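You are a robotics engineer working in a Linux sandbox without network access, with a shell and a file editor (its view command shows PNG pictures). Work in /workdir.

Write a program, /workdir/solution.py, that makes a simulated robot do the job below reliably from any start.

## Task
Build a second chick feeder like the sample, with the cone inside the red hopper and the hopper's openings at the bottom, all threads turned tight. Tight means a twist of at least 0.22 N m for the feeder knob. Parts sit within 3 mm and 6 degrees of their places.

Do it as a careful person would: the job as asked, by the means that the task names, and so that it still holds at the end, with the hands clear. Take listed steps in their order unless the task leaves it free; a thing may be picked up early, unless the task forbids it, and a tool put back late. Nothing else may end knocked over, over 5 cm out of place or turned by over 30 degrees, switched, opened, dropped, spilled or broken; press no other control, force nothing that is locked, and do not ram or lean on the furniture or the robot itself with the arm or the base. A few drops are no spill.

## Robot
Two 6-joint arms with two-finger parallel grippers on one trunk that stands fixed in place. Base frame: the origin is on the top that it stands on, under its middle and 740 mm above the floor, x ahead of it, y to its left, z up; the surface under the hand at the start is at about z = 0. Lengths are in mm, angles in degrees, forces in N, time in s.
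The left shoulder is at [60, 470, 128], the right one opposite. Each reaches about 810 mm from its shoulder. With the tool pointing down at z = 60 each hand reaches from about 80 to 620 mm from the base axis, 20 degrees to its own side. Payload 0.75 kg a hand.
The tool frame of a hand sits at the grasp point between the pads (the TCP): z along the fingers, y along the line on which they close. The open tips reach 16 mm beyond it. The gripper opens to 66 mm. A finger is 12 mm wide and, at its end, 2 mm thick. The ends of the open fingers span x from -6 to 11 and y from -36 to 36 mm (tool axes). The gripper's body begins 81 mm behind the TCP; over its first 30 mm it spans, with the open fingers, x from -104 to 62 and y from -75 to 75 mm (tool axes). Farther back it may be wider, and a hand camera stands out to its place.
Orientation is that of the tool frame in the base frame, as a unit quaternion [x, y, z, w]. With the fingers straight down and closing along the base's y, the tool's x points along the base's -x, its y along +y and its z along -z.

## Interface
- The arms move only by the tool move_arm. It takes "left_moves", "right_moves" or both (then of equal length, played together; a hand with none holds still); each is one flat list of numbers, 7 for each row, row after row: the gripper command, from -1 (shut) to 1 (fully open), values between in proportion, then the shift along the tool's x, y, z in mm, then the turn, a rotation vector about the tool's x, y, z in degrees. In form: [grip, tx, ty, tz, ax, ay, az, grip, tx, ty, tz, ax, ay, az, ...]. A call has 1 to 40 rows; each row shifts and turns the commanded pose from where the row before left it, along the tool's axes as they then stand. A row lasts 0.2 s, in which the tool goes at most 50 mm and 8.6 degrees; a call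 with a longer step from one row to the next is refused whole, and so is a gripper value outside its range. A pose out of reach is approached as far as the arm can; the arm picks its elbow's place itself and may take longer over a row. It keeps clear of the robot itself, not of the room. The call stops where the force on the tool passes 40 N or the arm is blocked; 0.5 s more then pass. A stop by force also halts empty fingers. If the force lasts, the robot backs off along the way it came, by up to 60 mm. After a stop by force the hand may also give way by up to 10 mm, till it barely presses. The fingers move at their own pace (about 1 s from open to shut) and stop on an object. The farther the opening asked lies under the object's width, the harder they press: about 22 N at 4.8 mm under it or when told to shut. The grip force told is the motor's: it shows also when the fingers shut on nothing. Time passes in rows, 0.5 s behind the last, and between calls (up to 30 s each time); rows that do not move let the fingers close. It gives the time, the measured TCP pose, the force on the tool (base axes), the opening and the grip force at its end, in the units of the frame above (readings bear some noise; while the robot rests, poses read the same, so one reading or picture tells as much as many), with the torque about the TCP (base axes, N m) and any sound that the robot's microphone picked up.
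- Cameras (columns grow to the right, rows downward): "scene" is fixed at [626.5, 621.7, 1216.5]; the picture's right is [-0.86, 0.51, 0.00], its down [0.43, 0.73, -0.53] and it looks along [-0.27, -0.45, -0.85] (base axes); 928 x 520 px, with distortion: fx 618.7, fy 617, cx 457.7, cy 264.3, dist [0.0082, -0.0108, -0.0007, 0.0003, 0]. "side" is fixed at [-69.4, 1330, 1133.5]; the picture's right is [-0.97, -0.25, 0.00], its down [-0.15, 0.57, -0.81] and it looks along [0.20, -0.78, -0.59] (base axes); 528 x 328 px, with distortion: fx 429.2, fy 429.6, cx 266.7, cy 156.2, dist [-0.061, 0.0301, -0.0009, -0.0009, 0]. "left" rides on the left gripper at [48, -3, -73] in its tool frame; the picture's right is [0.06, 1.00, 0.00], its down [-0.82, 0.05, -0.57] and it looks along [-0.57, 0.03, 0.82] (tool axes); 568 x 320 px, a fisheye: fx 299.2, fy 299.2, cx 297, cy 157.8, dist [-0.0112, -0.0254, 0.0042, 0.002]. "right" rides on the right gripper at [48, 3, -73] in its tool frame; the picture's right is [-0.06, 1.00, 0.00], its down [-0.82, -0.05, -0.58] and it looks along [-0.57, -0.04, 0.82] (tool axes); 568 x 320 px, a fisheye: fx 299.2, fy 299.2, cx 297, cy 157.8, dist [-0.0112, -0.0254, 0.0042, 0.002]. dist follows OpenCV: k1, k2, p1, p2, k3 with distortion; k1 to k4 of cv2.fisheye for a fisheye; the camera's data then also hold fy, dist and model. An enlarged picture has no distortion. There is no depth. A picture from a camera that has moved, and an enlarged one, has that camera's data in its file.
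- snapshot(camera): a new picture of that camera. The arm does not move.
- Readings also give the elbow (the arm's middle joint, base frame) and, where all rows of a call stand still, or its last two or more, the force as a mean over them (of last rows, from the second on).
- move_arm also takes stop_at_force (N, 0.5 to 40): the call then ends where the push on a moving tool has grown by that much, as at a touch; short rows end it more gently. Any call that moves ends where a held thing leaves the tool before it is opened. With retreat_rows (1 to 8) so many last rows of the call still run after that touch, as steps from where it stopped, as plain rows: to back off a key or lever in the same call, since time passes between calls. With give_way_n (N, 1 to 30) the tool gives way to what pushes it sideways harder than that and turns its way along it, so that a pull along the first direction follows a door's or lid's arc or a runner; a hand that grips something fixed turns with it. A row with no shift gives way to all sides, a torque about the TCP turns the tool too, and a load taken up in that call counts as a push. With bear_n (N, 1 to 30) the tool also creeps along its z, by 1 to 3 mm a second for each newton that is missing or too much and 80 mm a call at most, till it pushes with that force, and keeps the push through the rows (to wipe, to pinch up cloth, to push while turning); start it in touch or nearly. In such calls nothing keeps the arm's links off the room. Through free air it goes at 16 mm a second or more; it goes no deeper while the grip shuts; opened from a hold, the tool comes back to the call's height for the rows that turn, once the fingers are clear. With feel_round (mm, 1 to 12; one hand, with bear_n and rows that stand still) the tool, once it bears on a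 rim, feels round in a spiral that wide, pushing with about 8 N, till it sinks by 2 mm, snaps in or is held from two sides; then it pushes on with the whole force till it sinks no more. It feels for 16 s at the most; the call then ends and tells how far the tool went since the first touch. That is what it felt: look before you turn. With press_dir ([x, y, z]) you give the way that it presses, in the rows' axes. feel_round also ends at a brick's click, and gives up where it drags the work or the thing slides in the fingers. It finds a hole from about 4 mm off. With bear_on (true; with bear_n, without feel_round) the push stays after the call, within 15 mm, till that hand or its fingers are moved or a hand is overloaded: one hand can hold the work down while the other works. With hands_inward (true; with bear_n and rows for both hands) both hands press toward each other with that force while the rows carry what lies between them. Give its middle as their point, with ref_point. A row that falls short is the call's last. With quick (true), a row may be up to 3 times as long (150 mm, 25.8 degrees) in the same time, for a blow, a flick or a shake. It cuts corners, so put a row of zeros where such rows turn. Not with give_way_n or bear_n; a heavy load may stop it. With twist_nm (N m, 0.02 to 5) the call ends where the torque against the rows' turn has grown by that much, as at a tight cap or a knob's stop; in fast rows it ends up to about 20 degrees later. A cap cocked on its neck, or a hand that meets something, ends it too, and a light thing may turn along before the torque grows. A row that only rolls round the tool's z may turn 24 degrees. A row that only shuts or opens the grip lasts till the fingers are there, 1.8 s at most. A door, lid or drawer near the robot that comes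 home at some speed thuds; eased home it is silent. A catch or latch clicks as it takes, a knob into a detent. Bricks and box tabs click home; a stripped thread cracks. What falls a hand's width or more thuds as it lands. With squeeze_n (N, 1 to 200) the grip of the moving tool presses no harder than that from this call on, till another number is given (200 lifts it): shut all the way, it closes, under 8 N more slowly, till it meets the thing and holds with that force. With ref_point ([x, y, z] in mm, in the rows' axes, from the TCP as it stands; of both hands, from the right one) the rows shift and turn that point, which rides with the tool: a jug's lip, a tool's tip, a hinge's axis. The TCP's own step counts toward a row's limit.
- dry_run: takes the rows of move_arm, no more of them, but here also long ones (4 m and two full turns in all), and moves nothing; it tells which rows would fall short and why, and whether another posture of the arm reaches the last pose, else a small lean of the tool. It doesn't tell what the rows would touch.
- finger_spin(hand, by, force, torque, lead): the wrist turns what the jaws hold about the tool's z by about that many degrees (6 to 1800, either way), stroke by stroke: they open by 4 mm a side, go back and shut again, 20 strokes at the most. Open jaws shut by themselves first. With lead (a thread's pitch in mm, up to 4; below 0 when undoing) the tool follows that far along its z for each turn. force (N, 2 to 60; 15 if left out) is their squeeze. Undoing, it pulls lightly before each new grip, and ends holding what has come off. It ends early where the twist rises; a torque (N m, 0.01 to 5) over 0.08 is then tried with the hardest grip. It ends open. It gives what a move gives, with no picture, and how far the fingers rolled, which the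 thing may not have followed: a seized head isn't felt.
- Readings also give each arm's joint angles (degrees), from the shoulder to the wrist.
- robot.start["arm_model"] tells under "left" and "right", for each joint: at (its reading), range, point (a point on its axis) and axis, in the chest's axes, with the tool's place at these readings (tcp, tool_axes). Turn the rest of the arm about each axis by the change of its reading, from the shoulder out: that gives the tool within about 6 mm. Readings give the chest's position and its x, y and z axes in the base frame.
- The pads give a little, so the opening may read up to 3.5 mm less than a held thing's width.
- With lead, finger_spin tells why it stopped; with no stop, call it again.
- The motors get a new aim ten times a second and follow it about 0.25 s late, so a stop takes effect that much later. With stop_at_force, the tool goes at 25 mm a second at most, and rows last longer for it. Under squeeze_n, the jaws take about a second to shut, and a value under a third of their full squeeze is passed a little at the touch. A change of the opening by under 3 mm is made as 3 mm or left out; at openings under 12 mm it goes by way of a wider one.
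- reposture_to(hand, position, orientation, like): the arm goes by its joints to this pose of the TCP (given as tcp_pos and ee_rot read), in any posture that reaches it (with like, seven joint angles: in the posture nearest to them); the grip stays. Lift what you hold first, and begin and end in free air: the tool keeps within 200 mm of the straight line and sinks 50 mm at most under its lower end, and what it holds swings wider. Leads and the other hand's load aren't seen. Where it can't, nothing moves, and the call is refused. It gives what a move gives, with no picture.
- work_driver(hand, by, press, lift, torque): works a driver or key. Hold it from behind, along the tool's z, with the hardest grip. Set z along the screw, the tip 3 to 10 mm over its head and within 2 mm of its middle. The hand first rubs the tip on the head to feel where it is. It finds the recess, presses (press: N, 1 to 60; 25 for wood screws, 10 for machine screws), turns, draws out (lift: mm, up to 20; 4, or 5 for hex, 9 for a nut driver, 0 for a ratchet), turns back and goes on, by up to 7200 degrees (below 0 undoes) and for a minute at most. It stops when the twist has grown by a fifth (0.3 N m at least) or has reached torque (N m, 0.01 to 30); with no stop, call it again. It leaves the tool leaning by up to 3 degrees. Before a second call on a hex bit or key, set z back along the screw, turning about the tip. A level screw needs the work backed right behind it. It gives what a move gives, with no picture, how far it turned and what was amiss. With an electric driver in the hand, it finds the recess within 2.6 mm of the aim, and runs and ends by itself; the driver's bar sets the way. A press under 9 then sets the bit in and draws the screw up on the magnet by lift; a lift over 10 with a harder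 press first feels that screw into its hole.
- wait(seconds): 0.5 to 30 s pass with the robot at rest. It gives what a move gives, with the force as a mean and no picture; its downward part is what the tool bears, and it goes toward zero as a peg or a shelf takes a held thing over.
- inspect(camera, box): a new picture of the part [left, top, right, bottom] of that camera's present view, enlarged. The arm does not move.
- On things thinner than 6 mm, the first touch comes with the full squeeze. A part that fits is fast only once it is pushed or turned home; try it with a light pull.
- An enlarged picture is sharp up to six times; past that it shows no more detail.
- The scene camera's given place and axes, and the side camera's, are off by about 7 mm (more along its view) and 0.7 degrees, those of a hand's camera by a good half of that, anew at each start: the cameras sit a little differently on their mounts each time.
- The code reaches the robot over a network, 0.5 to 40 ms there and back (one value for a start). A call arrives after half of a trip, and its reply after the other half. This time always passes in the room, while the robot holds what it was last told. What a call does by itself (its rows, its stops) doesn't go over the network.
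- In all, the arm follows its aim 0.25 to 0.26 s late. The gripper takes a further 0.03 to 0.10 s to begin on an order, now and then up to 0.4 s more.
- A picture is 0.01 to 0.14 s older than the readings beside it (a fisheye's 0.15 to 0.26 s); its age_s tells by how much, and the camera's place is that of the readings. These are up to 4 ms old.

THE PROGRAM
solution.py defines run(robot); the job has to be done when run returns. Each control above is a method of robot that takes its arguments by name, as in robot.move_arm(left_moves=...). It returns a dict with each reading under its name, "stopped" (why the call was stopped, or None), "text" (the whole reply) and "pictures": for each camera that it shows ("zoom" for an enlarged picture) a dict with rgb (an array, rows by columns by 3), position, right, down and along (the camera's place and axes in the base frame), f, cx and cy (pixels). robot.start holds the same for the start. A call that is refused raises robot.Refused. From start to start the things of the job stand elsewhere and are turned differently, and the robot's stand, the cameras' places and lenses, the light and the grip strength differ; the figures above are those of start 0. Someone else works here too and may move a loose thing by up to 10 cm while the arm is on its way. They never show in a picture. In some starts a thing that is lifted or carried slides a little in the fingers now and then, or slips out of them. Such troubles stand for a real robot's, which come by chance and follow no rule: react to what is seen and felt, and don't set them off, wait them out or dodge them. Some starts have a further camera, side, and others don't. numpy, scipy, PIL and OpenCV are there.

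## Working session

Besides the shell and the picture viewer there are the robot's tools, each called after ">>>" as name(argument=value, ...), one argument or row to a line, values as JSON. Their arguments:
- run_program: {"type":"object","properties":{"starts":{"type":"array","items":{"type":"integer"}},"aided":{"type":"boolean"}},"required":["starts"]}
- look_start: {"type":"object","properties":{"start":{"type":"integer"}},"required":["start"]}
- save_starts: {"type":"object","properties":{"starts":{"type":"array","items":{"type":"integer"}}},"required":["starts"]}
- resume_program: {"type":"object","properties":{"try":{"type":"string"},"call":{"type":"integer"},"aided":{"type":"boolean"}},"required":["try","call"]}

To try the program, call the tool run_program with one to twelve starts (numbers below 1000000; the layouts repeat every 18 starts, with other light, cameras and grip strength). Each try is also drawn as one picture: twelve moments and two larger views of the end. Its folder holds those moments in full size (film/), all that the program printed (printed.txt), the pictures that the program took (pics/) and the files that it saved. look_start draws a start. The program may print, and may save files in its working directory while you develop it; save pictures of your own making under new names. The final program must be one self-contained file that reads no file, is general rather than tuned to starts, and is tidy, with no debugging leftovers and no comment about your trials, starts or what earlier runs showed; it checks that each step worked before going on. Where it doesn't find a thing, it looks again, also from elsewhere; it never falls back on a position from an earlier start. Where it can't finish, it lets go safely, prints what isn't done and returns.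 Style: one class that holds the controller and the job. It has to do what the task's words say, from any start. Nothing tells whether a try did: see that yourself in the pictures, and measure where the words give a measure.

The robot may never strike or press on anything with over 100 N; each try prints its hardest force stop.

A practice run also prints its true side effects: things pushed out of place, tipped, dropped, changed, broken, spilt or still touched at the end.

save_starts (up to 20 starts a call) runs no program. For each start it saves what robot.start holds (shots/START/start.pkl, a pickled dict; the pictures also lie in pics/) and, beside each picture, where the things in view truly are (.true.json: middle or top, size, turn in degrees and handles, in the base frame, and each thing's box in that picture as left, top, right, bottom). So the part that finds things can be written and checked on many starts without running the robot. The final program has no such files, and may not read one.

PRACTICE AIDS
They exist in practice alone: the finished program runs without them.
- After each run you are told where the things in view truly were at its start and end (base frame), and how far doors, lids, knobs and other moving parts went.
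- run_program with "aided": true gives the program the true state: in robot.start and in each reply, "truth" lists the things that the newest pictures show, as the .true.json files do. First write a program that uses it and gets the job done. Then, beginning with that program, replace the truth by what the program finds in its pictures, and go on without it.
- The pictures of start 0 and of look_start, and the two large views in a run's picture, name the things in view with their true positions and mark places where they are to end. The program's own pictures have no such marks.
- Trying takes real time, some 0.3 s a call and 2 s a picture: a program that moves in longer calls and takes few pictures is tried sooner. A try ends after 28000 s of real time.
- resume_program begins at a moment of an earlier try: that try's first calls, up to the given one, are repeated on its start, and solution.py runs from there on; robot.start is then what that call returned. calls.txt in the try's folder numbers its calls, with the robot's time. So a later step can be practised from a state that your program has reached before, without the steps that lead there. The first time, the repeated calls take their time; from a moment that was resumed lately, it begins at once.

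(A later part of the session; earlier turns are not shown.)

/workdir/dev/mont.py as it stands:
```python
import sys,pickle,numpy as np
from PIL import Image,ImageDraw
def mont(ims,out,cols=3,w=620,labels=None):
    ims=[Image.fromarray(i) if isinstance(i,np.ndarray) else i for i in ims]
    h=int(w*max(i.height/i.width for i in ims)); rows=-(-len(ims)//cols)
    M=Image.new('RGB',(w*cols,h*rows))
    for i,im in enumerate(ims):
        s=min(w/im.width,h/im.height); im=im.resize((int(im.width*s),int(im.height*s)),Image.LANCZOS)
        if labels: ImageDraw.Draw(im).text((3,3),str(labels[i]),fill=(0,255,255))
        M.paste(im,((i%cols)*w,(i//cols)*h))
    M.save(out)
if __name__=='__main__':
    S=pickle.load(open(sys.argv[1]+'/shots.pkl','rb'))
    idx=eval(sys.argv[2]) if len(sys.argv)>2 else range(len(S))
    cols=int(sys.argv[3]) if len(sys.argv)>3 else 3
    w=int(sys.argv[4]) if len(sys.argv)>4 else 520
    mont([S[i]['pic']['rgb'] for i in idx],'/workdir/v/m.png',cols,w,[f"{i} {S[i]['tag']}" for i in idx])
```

>>> run_program(
  starts=[14,16],
  aided=true,
)

```text
start 14: the program ran to its end; ended at 105 s after 98 calls; force stops 0; side effects: none; picture: runs/008_start14/film.png
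truly, at the start (base frame, mm): feeder dish middle [217.0, 8.0, 83.0], turned -17.0 degrees; guard bar middle [313.0, 425.0, 51.0], turned -90.0 degrees; guard bar middle [313.0, 375.0, 51.0], turned -90.0 degrees; guard bar middle [313.0, 325.0, 51.0], turned -90.0 degrees; guard bar middle [313.0, 275.0, 51.0], turned -90.0 degrees; guard bar middle [257.0, 400.0, 51.0], turned -90.0 degrees; guard bar middle [257.0, 350.0, 51.0], turned -90.0 degrees; guard bar middle [257.0, 300.0, 51.0], turned -90.0 degrees; spreader cone middle [427.0, 229.0, 24.0], turned -145.0 degrees; guard ring middle [466.0, -274.0, 6.0], turned 72.0 degrees; hopper tube middle [436.0, 404.0, 63.0], turned 108.0 degrees; hopper lid middle [227.0, -180.0, 12.0], turned 116.0 degrees; feeder knob middle [456.0, -46.0, 16.0], turned -166.0 degrees; sample feeder middle [620.0, 240.0, 91.0], turned -80.0 degrees; sample sign middle [610.0, 10.0, 30.0], turned -94.0 degrees
truly, at the end (base frame, mm): feeder dish middle [217.0, 8.0, 83.0], turned -17.0 degrees; guard bar middle [313.0, 425.0, 51.0], turned -90.0 degrees; guard bar middle [313.0, 375.0, 51.0], turned -90.0 degrees; guard bar middle [313.0, 325.0, 51.0], turned -90.0 degrees; guard bar middle [313.0, 275.0, 51.0], turned -90.0 degrees; guard bar middle [257.0, 400.0, 51.0], turned -90.0 degrees; guard bar middle [257.0, 350.0, 51.0], turned -90.0 degrees; guard bar middle [257.0, 300.0, 51.0], turned -90.0 degrees; spreader cone middle [427.0, 229.0, 24.0], turned -145.0 degrees; guard ring middle [466.0, -274.0, 6.0], turned 72.0 degrees; hopper tube middle [436.0, 404.0, 63.0], turned 108.0 degrees; hopper lid middle [227.0, -180.0, 12.0], turned 116.0 degrees; feeder knob middle [456.0, -46.0, 16.0], turned -166.0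 degrees; sample feeder middle [620.0, 240.0, 91.0], turned -80.0 degrees

start 16: the program ran to its end; ended at 112 s after 98 calls; force stops 0; side effects: none; picture: runs/008_start16/film.png
truly, at the start (base frame, mm): feeder dish middle [169.0, -4.0, 83.0], turned 92.0 degrees; guard bar middle [313.0, 325.0, 51.0], turned -90.0 degrees; guard bar middle [313.0, 275.0, 51.0], turned -90.0 degrees; guard bar middle [313.0, 225.0, 51.0], turned -90.0 degrees; guard bar middle [313.0, 175.0, 51.0], turned -90.0 degrees; guard bar middle [257.0, 300.0, 51.0], turned -90.0 degrees; guard bar middle [257.0, 250.0, 51.0], turned -90.0 degrees; guard bar middle [257.0, 200.0, 51.0], turned -90.0 degrees; spreader cone middle [429.0, 199.0, 24.0], turned 152.0 degrees; guard ring middle [180.0, -264.0, 6.0], turned -131.0 degrees; hopper tube middle [415.0, 300.0, 63.0], turned 178.0 degrees; hopper lid middle [453.0, -250.0, 12.0], turned -12.0 degrees; feeder knob middle [534.0, -71.0, 16.0], turned 26.0 degrees; sample feeder middle [620.0, 140.0, 91.0], turned -80.0 degrees; sample sign middle [610.0, -90.0, 30.0], turned -94.0 degrees
truly, at the end (base frame, mm): feeder dish middle [169.0, -4.0, 83.0], turned 92.0 degrees; guard bar middle [313.0, 325.0, 51.0], turned -90.0 degrees; guard bar middle [313.0, 275.0, 51.0], turned -90.0 degrees; guard bar middle [313.0, 225.0, 51.0], turned -90.0 degrees; guard bar middle [313.0, 175.0, 51.0], turned -90.0 degrees; guard bar middle [257.0, 300.0, 51.0], turned -90.0 degrees; guard bar middle [257.0, 250.0, 51.0], turned -90.0 degrees; guard bar middle [257.0, 200.0, 51.0], turned -90.0 degrees; spreader cone middle [429.0, 199.0, 24.0], turned 152.0 degrees; guard ring middle [180.0, -264.0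, 6.0], turned -131.0 degrees; hopper tube middle [415.0, 300.0, 63.0], turned 178.0 degrees; hopper lid middle [453.0, -250.0, 12.0], turned -12.0 degrees; feeder knob middle [534.0, -71.0, 16.0], turned 26.0 degrees; sample feeder middle [620.0, 140.0, 91.0], turned -80.0 degrees
```

```bash
cd /workdir; R=$(ls -d runs/*/ | tail -1); python3 - <<E
import pickle,sys,numpy as np
sys.path.insert(0,'dev')
from mont import mont
S=pickle.load(open('${R}shots.pkl','rb'))
idx=[10,11,12,24,26,27]
print([S[i]['o'][S[i]['cam']+'_grip_width'] for i in idx])
mont([(255*(S[i]['pic']['rgb']/255)**0.55).astype(np.uint8) for i in idx],'v/m.png',3,568)
E
```

```text
[66.0, 40.0, 16.1, 66.0, 16.1, 0.0]
```

View /workdir/v/m.png

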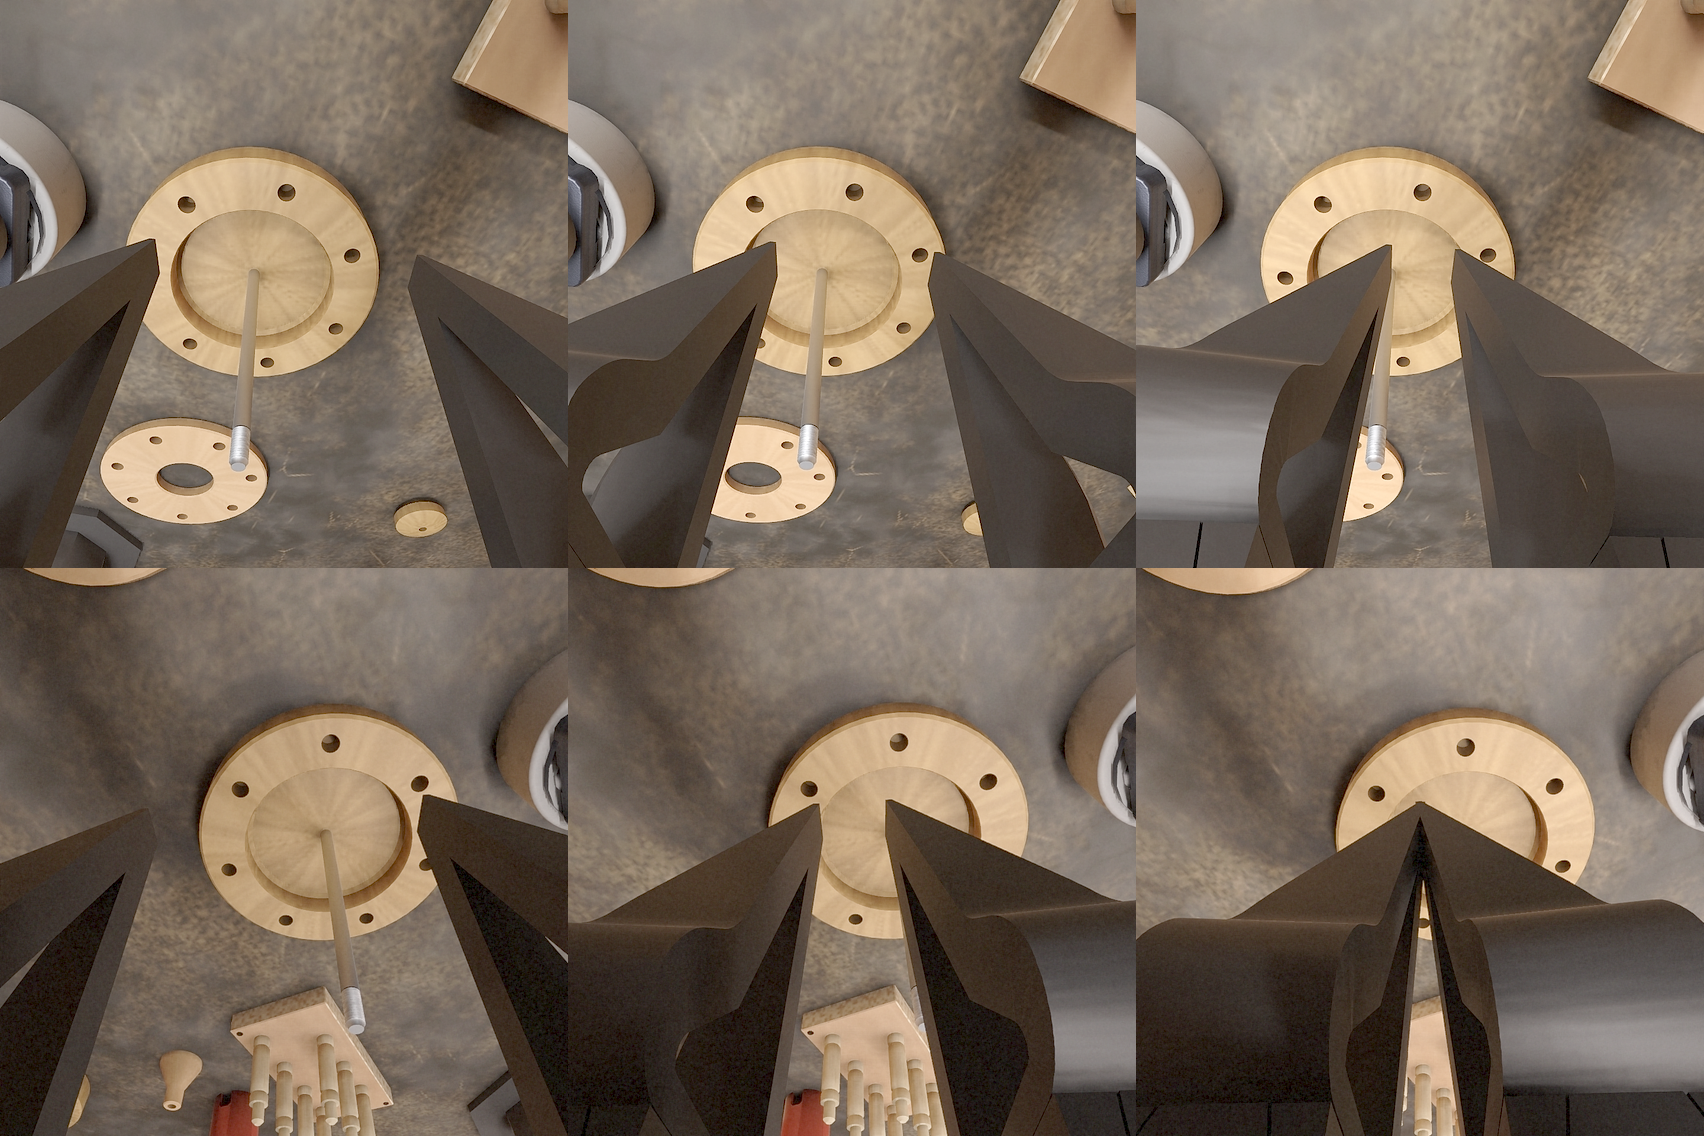

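```bash
cd /workdir; ls; ls dev runs; cat dev/mini.py; cat dev/vis.py
```

```text
dev
pics
runs
shots
solution.py
start0
summ.py
v
dev:
d2.py
d3.py
d4.py
dims.py
e1.py
e2.py
e3.py
e4.py
mini.py
mont.py
vis.py

runs:
002_start1
003_start10
004_start4
005_start4
006_start4
007_start14
007_start16
007_start22
008_start14
008_start16
import numpy as np, pickle, time
from scipy.spatial.transform import Rotation as Rot
LOG=open('log.txt','w')
def log(*a):
    print(*a,file=LOG,flush=True)
np.set_printoptions(suppress=True,precision=2,linewidth=200)
def toolR(yaw=0,tilt=0,roll=0):
    base=np.diag([-1.,1,-1])
    return Rot.from_euler('z',yaw,degrees=True).as_matrix()@Rot.from_euler('y',-tilt,degrees=True).as_matrix()@base@Rot.from_euler('z',roll,degrees=True).as_matrix()
class Mini:
    def __init__(s,robot):
        s.r=robot; s.o=robot.start; s.grip={'left':1,'right':1}; s.shots=[]
    def pose(s,h):
        return np.array(s.o[h+'_tcp_pos'],float),Rot.from_quat(s.o[h+'_ee_rot']).as_matrix()
    def step(s,h,p1,R1,v=30,**k):
        p0,R0=s.pose(h); dp=np.array(p1)-p0; rv=Rot.from_matrix(R0.T@R1).as_rotvec(degrees=True)
        n=int(max(1,np.ceil(np.linalg.norm(dp)/v),np.ceil(np.linalg.norm(rv)/8)))
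        rows=[]
        for i in range(n):
            Ri=R0@Rot.from_rotvec(rv*i/n,degrees=True).as_matrix()
            rows+= [s.grip[h],*(Ri.T@dp/n),*(rv/n)]
        rows+=[s.grip[h],0,0,0,0,0,0]
        s.o=s.r.move_arm(**{h+'_moves':[float(x) for x in rows]},**k)
        if s.o['stopped']: log('stopped',s.o['stopped'])
    def go(s,h,p,R,n=2,v=30):
        for i in range(n): s.step(h,p,R,v)
        q,Q=s.pose(h); log('go',h,np.array(p),'err',q-p,Rot.from_matrix(Q@R.T).as_rotvec(degrees=True),s.o[h+'_joint angles'],s.o[h+'_ft_force'])
    def setgrip(s,h,w,**k):
        s.grip[h]=w/33-1
        s.o=s.r.move_arm(**{h+'_moves':[s.grip[h],0,0,0,0,0,0]},**k)
    def shot(s,cam,tag,box=None):
        if box is None: p=s.r.snapshot(camera=cam)['pictures'][cam]
        else: p=s.r.inspect(camera=cam,box=box)['pictures']['zoom']
        s.shots.append(dict(cam=cam,tag=tag,box=box,pic=p,o={k:v for k,v in s.o.items() if k not in('pictures','text')}))
        return p
    def save(s):
        pickle.dump(s.shots,open('shots.pkl','wb'))
import cv2
def zoombox(start_pic,x0,y0,h):
    P=start_pic; K=np.array([[P['f'],0,P['cx']],[0,P['fy'],P['cy']],[0,0,1]]); H,W=P['rgb'].shape[:2]
    pts=np.array([[x0-h,y0],[x0+h,y0]])
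    if P['model']=='fisheye':
        uv=cv2.fisheye.distortPoints(pts[None],K,np.array(P['dist'],float))[0]
    else:
        uv=cv2.projectPoints(np.c_[pts,np.ones(2)],np.zeros(3),np.zeros(3),K,np.array(P['dist'],float))[0][:,0]
    v=np.clip(uv[:,1].mean(),4,H-4)
    return [int(max(0,uv[0,0])),int(v-4),int(min(W,uv[1,0])),int(v+4)]
def camnow(m,cam):
    P=m.r.start['pictures'][cam]; Rc=np.array([P['right'],P['down'],P['along']]).T; pc=np.array(P['position'])
    if cam in('left','right'):
        p0=np.array(m.r.start[cam+'_tcp_pos']); R0=Rot.from_quat(m.r.start[cam+'_ee_rot']).as_matrix()
        p,R=m.pose(cam); return p+R@R0.T@(pc-p0),R@R0.T@Rc
    return pc,Rc
def zoomat(m,cam,tag,pt,rad):
    pc,Rc=camnow(m,cam); d=Rc.T@(np.array(pt)-pc)
    return m.shot(cam,tag,zoombox(m.r.start['pictures'][cam],d[0]/d[2],d[1]/d[2],rad/d[2]))
import numpy as np, cv2
from scipy.spatial.transform import Rotation as Rot
np.set_printoptions(suppress=True,precision=2,linewidth=200)

def view(p):
    img=cv2.GaussianBlur(p['rgb'].astype(np.float32)/255,(0,0),0.8)
    R=Rot.from_matrix(np.array([p['right'],p['down'],p['along']]).T).as_matrix()
    return dict(img=img,rgb=p['rgb'],R=R,p=np.array(p['position'],float),f=p['f'],c=np.array([p['cx'],p['cy']]))
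def project(v,P):
    d=(P-v['p'])@v['R']
    return v['c']+v['f']*d[...,:2]/np.maximum(d[...,2:],1)
def blocked(prof,P,c,margin=0.6):
    "does the ray from P to c cross the surface of revolution"
    d=c-P; L=np.linalg.norm(d,axis=1,keepdims=True); d=d/L
    a,b=prof[:-1],prof[1:]; dz=b[:,1]-a[:,1]; flat=np.abs(dz)<1e-6
    hit=np.zeros(len(P),bool)
    if flat.any():
        t=(a[flat,1]-P[:,2:])/np.where(np.abs(d[:,2:])<1e-9,1e-9,d[:,2:])
        r=np.hypot(P[:,:1]+t*d[:,:1],P[:,1:2]+t*d[:,1:2])
        hit|=((t>margin)&(t<L)&(r>np.minimum(a[flat,0],b[flat,0]))&(r<np.maximum(a[flat,0],b[flat,0]))).any(1)
    a,b,dz=a[~flat],b[~flat],dz[~flat]; k=(b[:,0]-a[:,0])/dz
    r0=a[:,0]+k*(P[:,2:]-a[:,1]); r1=k*d[:,2:]
    A=(d[:,:2]**2).sum(1,keepdims=True)-r1**2; B=(P[:,:2]*d[:,:2]).sum(1,keepdims=True)-r0*r1; C=(P[:,:2]**2).sum(1,keepdims=True)-r0**2
    D=B*B-A*C; A=np.where(np.abs(A)<1e-9,1e-9,A); s=np.sqrt(np.maximum(D,0))
    for t in((-B-s)/A,(-B+s)/A):
        u=(P[:,2:]+t*d[:,2:]-a[:,1])/dz
        hit|=((D>1e-3)&(t>margin)&(t<L)&(u>=0)&(u<=1)).any(1)
    return hit
def outline(shape,c,step):
    "visible edge samples in the part's frame; profile runs from the bottom over the outside to the top"
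    prof=np.array(shape['profile'],float); Ps,Ts,Id=[],[],[]
    circles=[(0,0,prof[i,1],prof[i,0]) for i in shape['rims']]+list(shape.get('holes',[]))
    for i,(x,y,z,r) in enumerate(circles):
        n=int(np.clip(2*np.pi*r/step,14,160)) if 'n' not in shape else shape['n']
        a=(np.arange(n)+0.37)*2*np.pi/n
        Ps.append(np.c_[x+r*np.cos(a),y+r*np.sin(a),np.full(n,z)]); Ts.append(np.c_[-np.sin(a),np.cos(a),0*a]); Id+= [i]*n
    rho,phi=np.hypot(*c[:2]),np.arctan2(c[1],c[0])
    for i,(a,b) in enumerate(zip(prof[:-1],prof[1:])):
        L=np.linalg.norm(b-a)
        if b[1]-a[1]<2.4: continue
        co=(a[0]+(b[0]-a[0])*(c[2]-a[1])/(b[1]-a[1]))/max(rho,1e-6)
        if abs(co)>0.98: continue
        n=int(np.clip(L/step,1,40)); u=(np.arange(n)+0.5)/n; r=a[0]+u*(b[0]-a[0]); z=a[1]+u*(b[1]-a[1])
        for s in(1,-1):
            an=phi+s*np.arccos(co)
            Ps.append(np.c_[r*np.cos(an),r*np.sin(an),z]); Ts.append(np.tile([(b-a)[0]*np.cos(an)/L,(b-a)[0]*np.sin(an)/L,(b-a)[1]/L],(n,1))); Id+=[100+i]*n
    P,T,Id=np.vstack(Ps),np.vstack(Ts),np.array(Id)
    ok=~blocked(prof,P,c)
    return P[ok],T[ok],Id[ok]
def samples(v,shape,R,t,px=7):
    c=R.T@(v['p']-t); depth=max((t+R[:,2]*shape['mid']-v['p'])@v['R'][:,2],30)
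    P,T,Id=outline(shape,c,px*depth/v['f'])
    W=P@R.T+t; uv=project(v,W); tg=project(v,W+0.05*T@R.T)-uv; tg/=np.linalg.norm(tg,axis=1,keepdims=True)+1e-9
    h,w=v['img'].shape[:2]
    ok=(uv>3).all(1)&(uv<[w-4,h-4]).all(1)
    if 'mask' in v: ok[ok]=~v['mask'][uv[ok,1].astype(int),uv[ok,0].astype(int)]
    return P[ok],uv[ok],tg[ok],Id[ok]
def edges(v,uv,tg,reach):
    n=np.c_[-tg[:,1],tg[:,0]]; s=np.arange(-reach-2,reach+3,dtype=np.float32); prof=0
    for k in(-2,0,2):
        q=(uv+k*tg)[:,None]+s[None,:,None]*n[:,None]
        prof=prof+cv2.remap(v['img'],q[...,0].astype(np.float32),q[...,1].astype(np.float32),cv2.INTER_LINEAR,borderMode=cv2.BORDER_REPLICATE)/3
    g=np.linalg.norm(prof[:,2:]-prof[:,:-2],axis=2)/2
    a,b,c=g[:,:-2],g[:,1:-1],g[:,2:]
    off=s[2:-2]+np.clip(0.5*(a-c)/np.minimum(a-2*b+c,-1e-9),-0.5,0.5)
    return n,off,np.where((b>=a)&(b>c),b/(2*np.sqrt(prof[:,2:-2].mean(2)+0.01)),0)
def fit(v,shape,R,t,sig=(30,30,30,6,6,6),reaches=(12,8,5,3,3),floor=0.008):
    R0,t0=R,t; mid=np.array([0,0,shape['mid']]); sig=np.r_[sig[:3],np.radians(sig[3:])]
    for reach in reaches:
        P,uv,tg,Id=samples(v,shape,R,t)
        if len(P)<12: return R,t,0,None
        n,off,mag=edges(v,uv,tg,reach); strength=np.clip((mag-floor)/(3*floor),0,1)
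        for sc in(reach/2,reach/3,max(reach/5,0.7)):
            W=P@R.T+t; d=(W-v['p'])@v['R']; cur=((v['c']+v['f']*d[:,:2]/d[:,2:]-uv)*n).sum(1)
            r=off-cur[:,None]; w=strength/(1+(r/sc)**2)**2; j=w.argmax(1); i=np.arange(len(P)); r,w=r[i,j],w[i,j]
            G=np.c_[n,-(n*d[:,:2]).sum(1)/d[:,2]]*(v['f']/d[:,2:])@v['R'].T
            m=R@mid+t; J=np.c_[G,np.cross(W-m,G)]
            e=np.r_[R0@mid+t0-m,Rot.from_matrix(R0@R.T).as_rotvec()]
            k=0.25/sc**2
            H=k*(J*w[:,None]).T@J+np.diag(1/sig**2); x=np.linalg.solve(H,k*J.T@(w*r)+e/sig**2)
            R=Rot.from_rotvec(x[3:]).as_matrix()@R; t=m+x[:3]-R@mid
    good=(np.abs(r)<1.3)*np.minimum(strength[i,j]*3,1)
    return R,t,good.mean(),dict(uv=uv,q=uv+n*off[i,j][:,None],n=n,w=w,good=good,P=P,Id=Id,H=H,r=r)
def shift_search(v,shape,R,t,rng,top=3):
    P,uv,tg,Id=samples(v,shape,R,t,px=10)
    k=max(1,int(rng/25)); img=cv2.resize(np.sqrt(v['img']+0.004),None,fx=1/k,fy=1/k,interpolation=cv2.INTER_AREA)
    gx=cv2.Sobel(img,cv2.CV_32F,1,0)/8; gy=cv2.Sobel(img,cv2.CV_32F,0,1)/8; m=int(rng/k)
    gx=np.pad(gx,((m+1,m+1),(m+1,m+1),(0,0))); gy=np.pad(gy,((m+1,m+1),(m+1,m+1),(0,0))); S=np.zeros((2*m+1,2*m+1))
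    for (x,y),g in zip(np.round((uv+0.5)/k-0.5).astype(int),tg):
        a,b=gx[y+1:y+2*m+2,x+1:x+2*m+2],gy[y+1:y+2*m+2,x+1:x+2*m+2]
        S+=np.clip(np.linalg.norm(b*g[0]-a*g[1],axis=2)-np.linalg.norm(a*g[0]+b*g[1],axis=2),-0.02,0.04)
    S/=len(uv); pk=(S==cv2.dilate(S,np.ones((5,5)))); ys,xs=np.nonzero(pk); o=np.argsort(-S[ys,xs])[:top]
    m0=R@[0,0,shape['mid']]+t; z=(m0-v['p'])@v['R'][:,2]
    return [(S[ys[i],xs[i]],t+v['R'][:,:2]@np.array([xs[i]-m,ys[i]-m])*k*z/v['f']) for i in o]
def draw(v,items,scale=1):
    im=cv2.resize(v['rgb'],None,fx=scale,fy=scale,interpolation=cv2.INTER_CUBIC).copy()
    for info in items:
        if info is None: continue
        for p,g in zip(info['uv'],info['good']):
            cv2.circle(im,(int((p[0]+0.5)*scale*16-8),int((p[1]+0.5)*scale*16-8)),14,(0,255,0) if g>0.5 else (0,120,255),-1,cv2.LINE_AA,4)
    return im
def solve(v,shape,R,t,rng=80,sig=(30,30,30,6,6,6),tries=8,seed=0):
    rs=np.random.default_rng(seed)
    starts=[tt for _,tt in shift_search(v,shape,R,t,rng,2)] if rng else [t]
    best=max((fit(v,shape,R,tt,sig,(24,16,10,6,4,3)) for tt in starts),key=lambda x:x[2])
    mid=np.array([0,0,shape['mid']]); fails=0
    while fails<tries and best[3] is not None:
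        Rb,tb,sc,info=best
        x=np.linalg.cholesky(np.linalg.inv(info['H']))@rs.normal(size=6)*np.sqrt(len(info['uv']))*rs.uniform(0.5,2)
        R1=Rot.from_rotvec(x[3:]).as_matrix()@Rb; t1=Rb@mid+tb+x[:3]-R1@mid
        c=fit(v,shape,R1,t1,sig,(8,5,3,3))
        fails=0 if c[2]>sc+0.02 else fails+1
        if c[2]>sc: best=c
    return best
```

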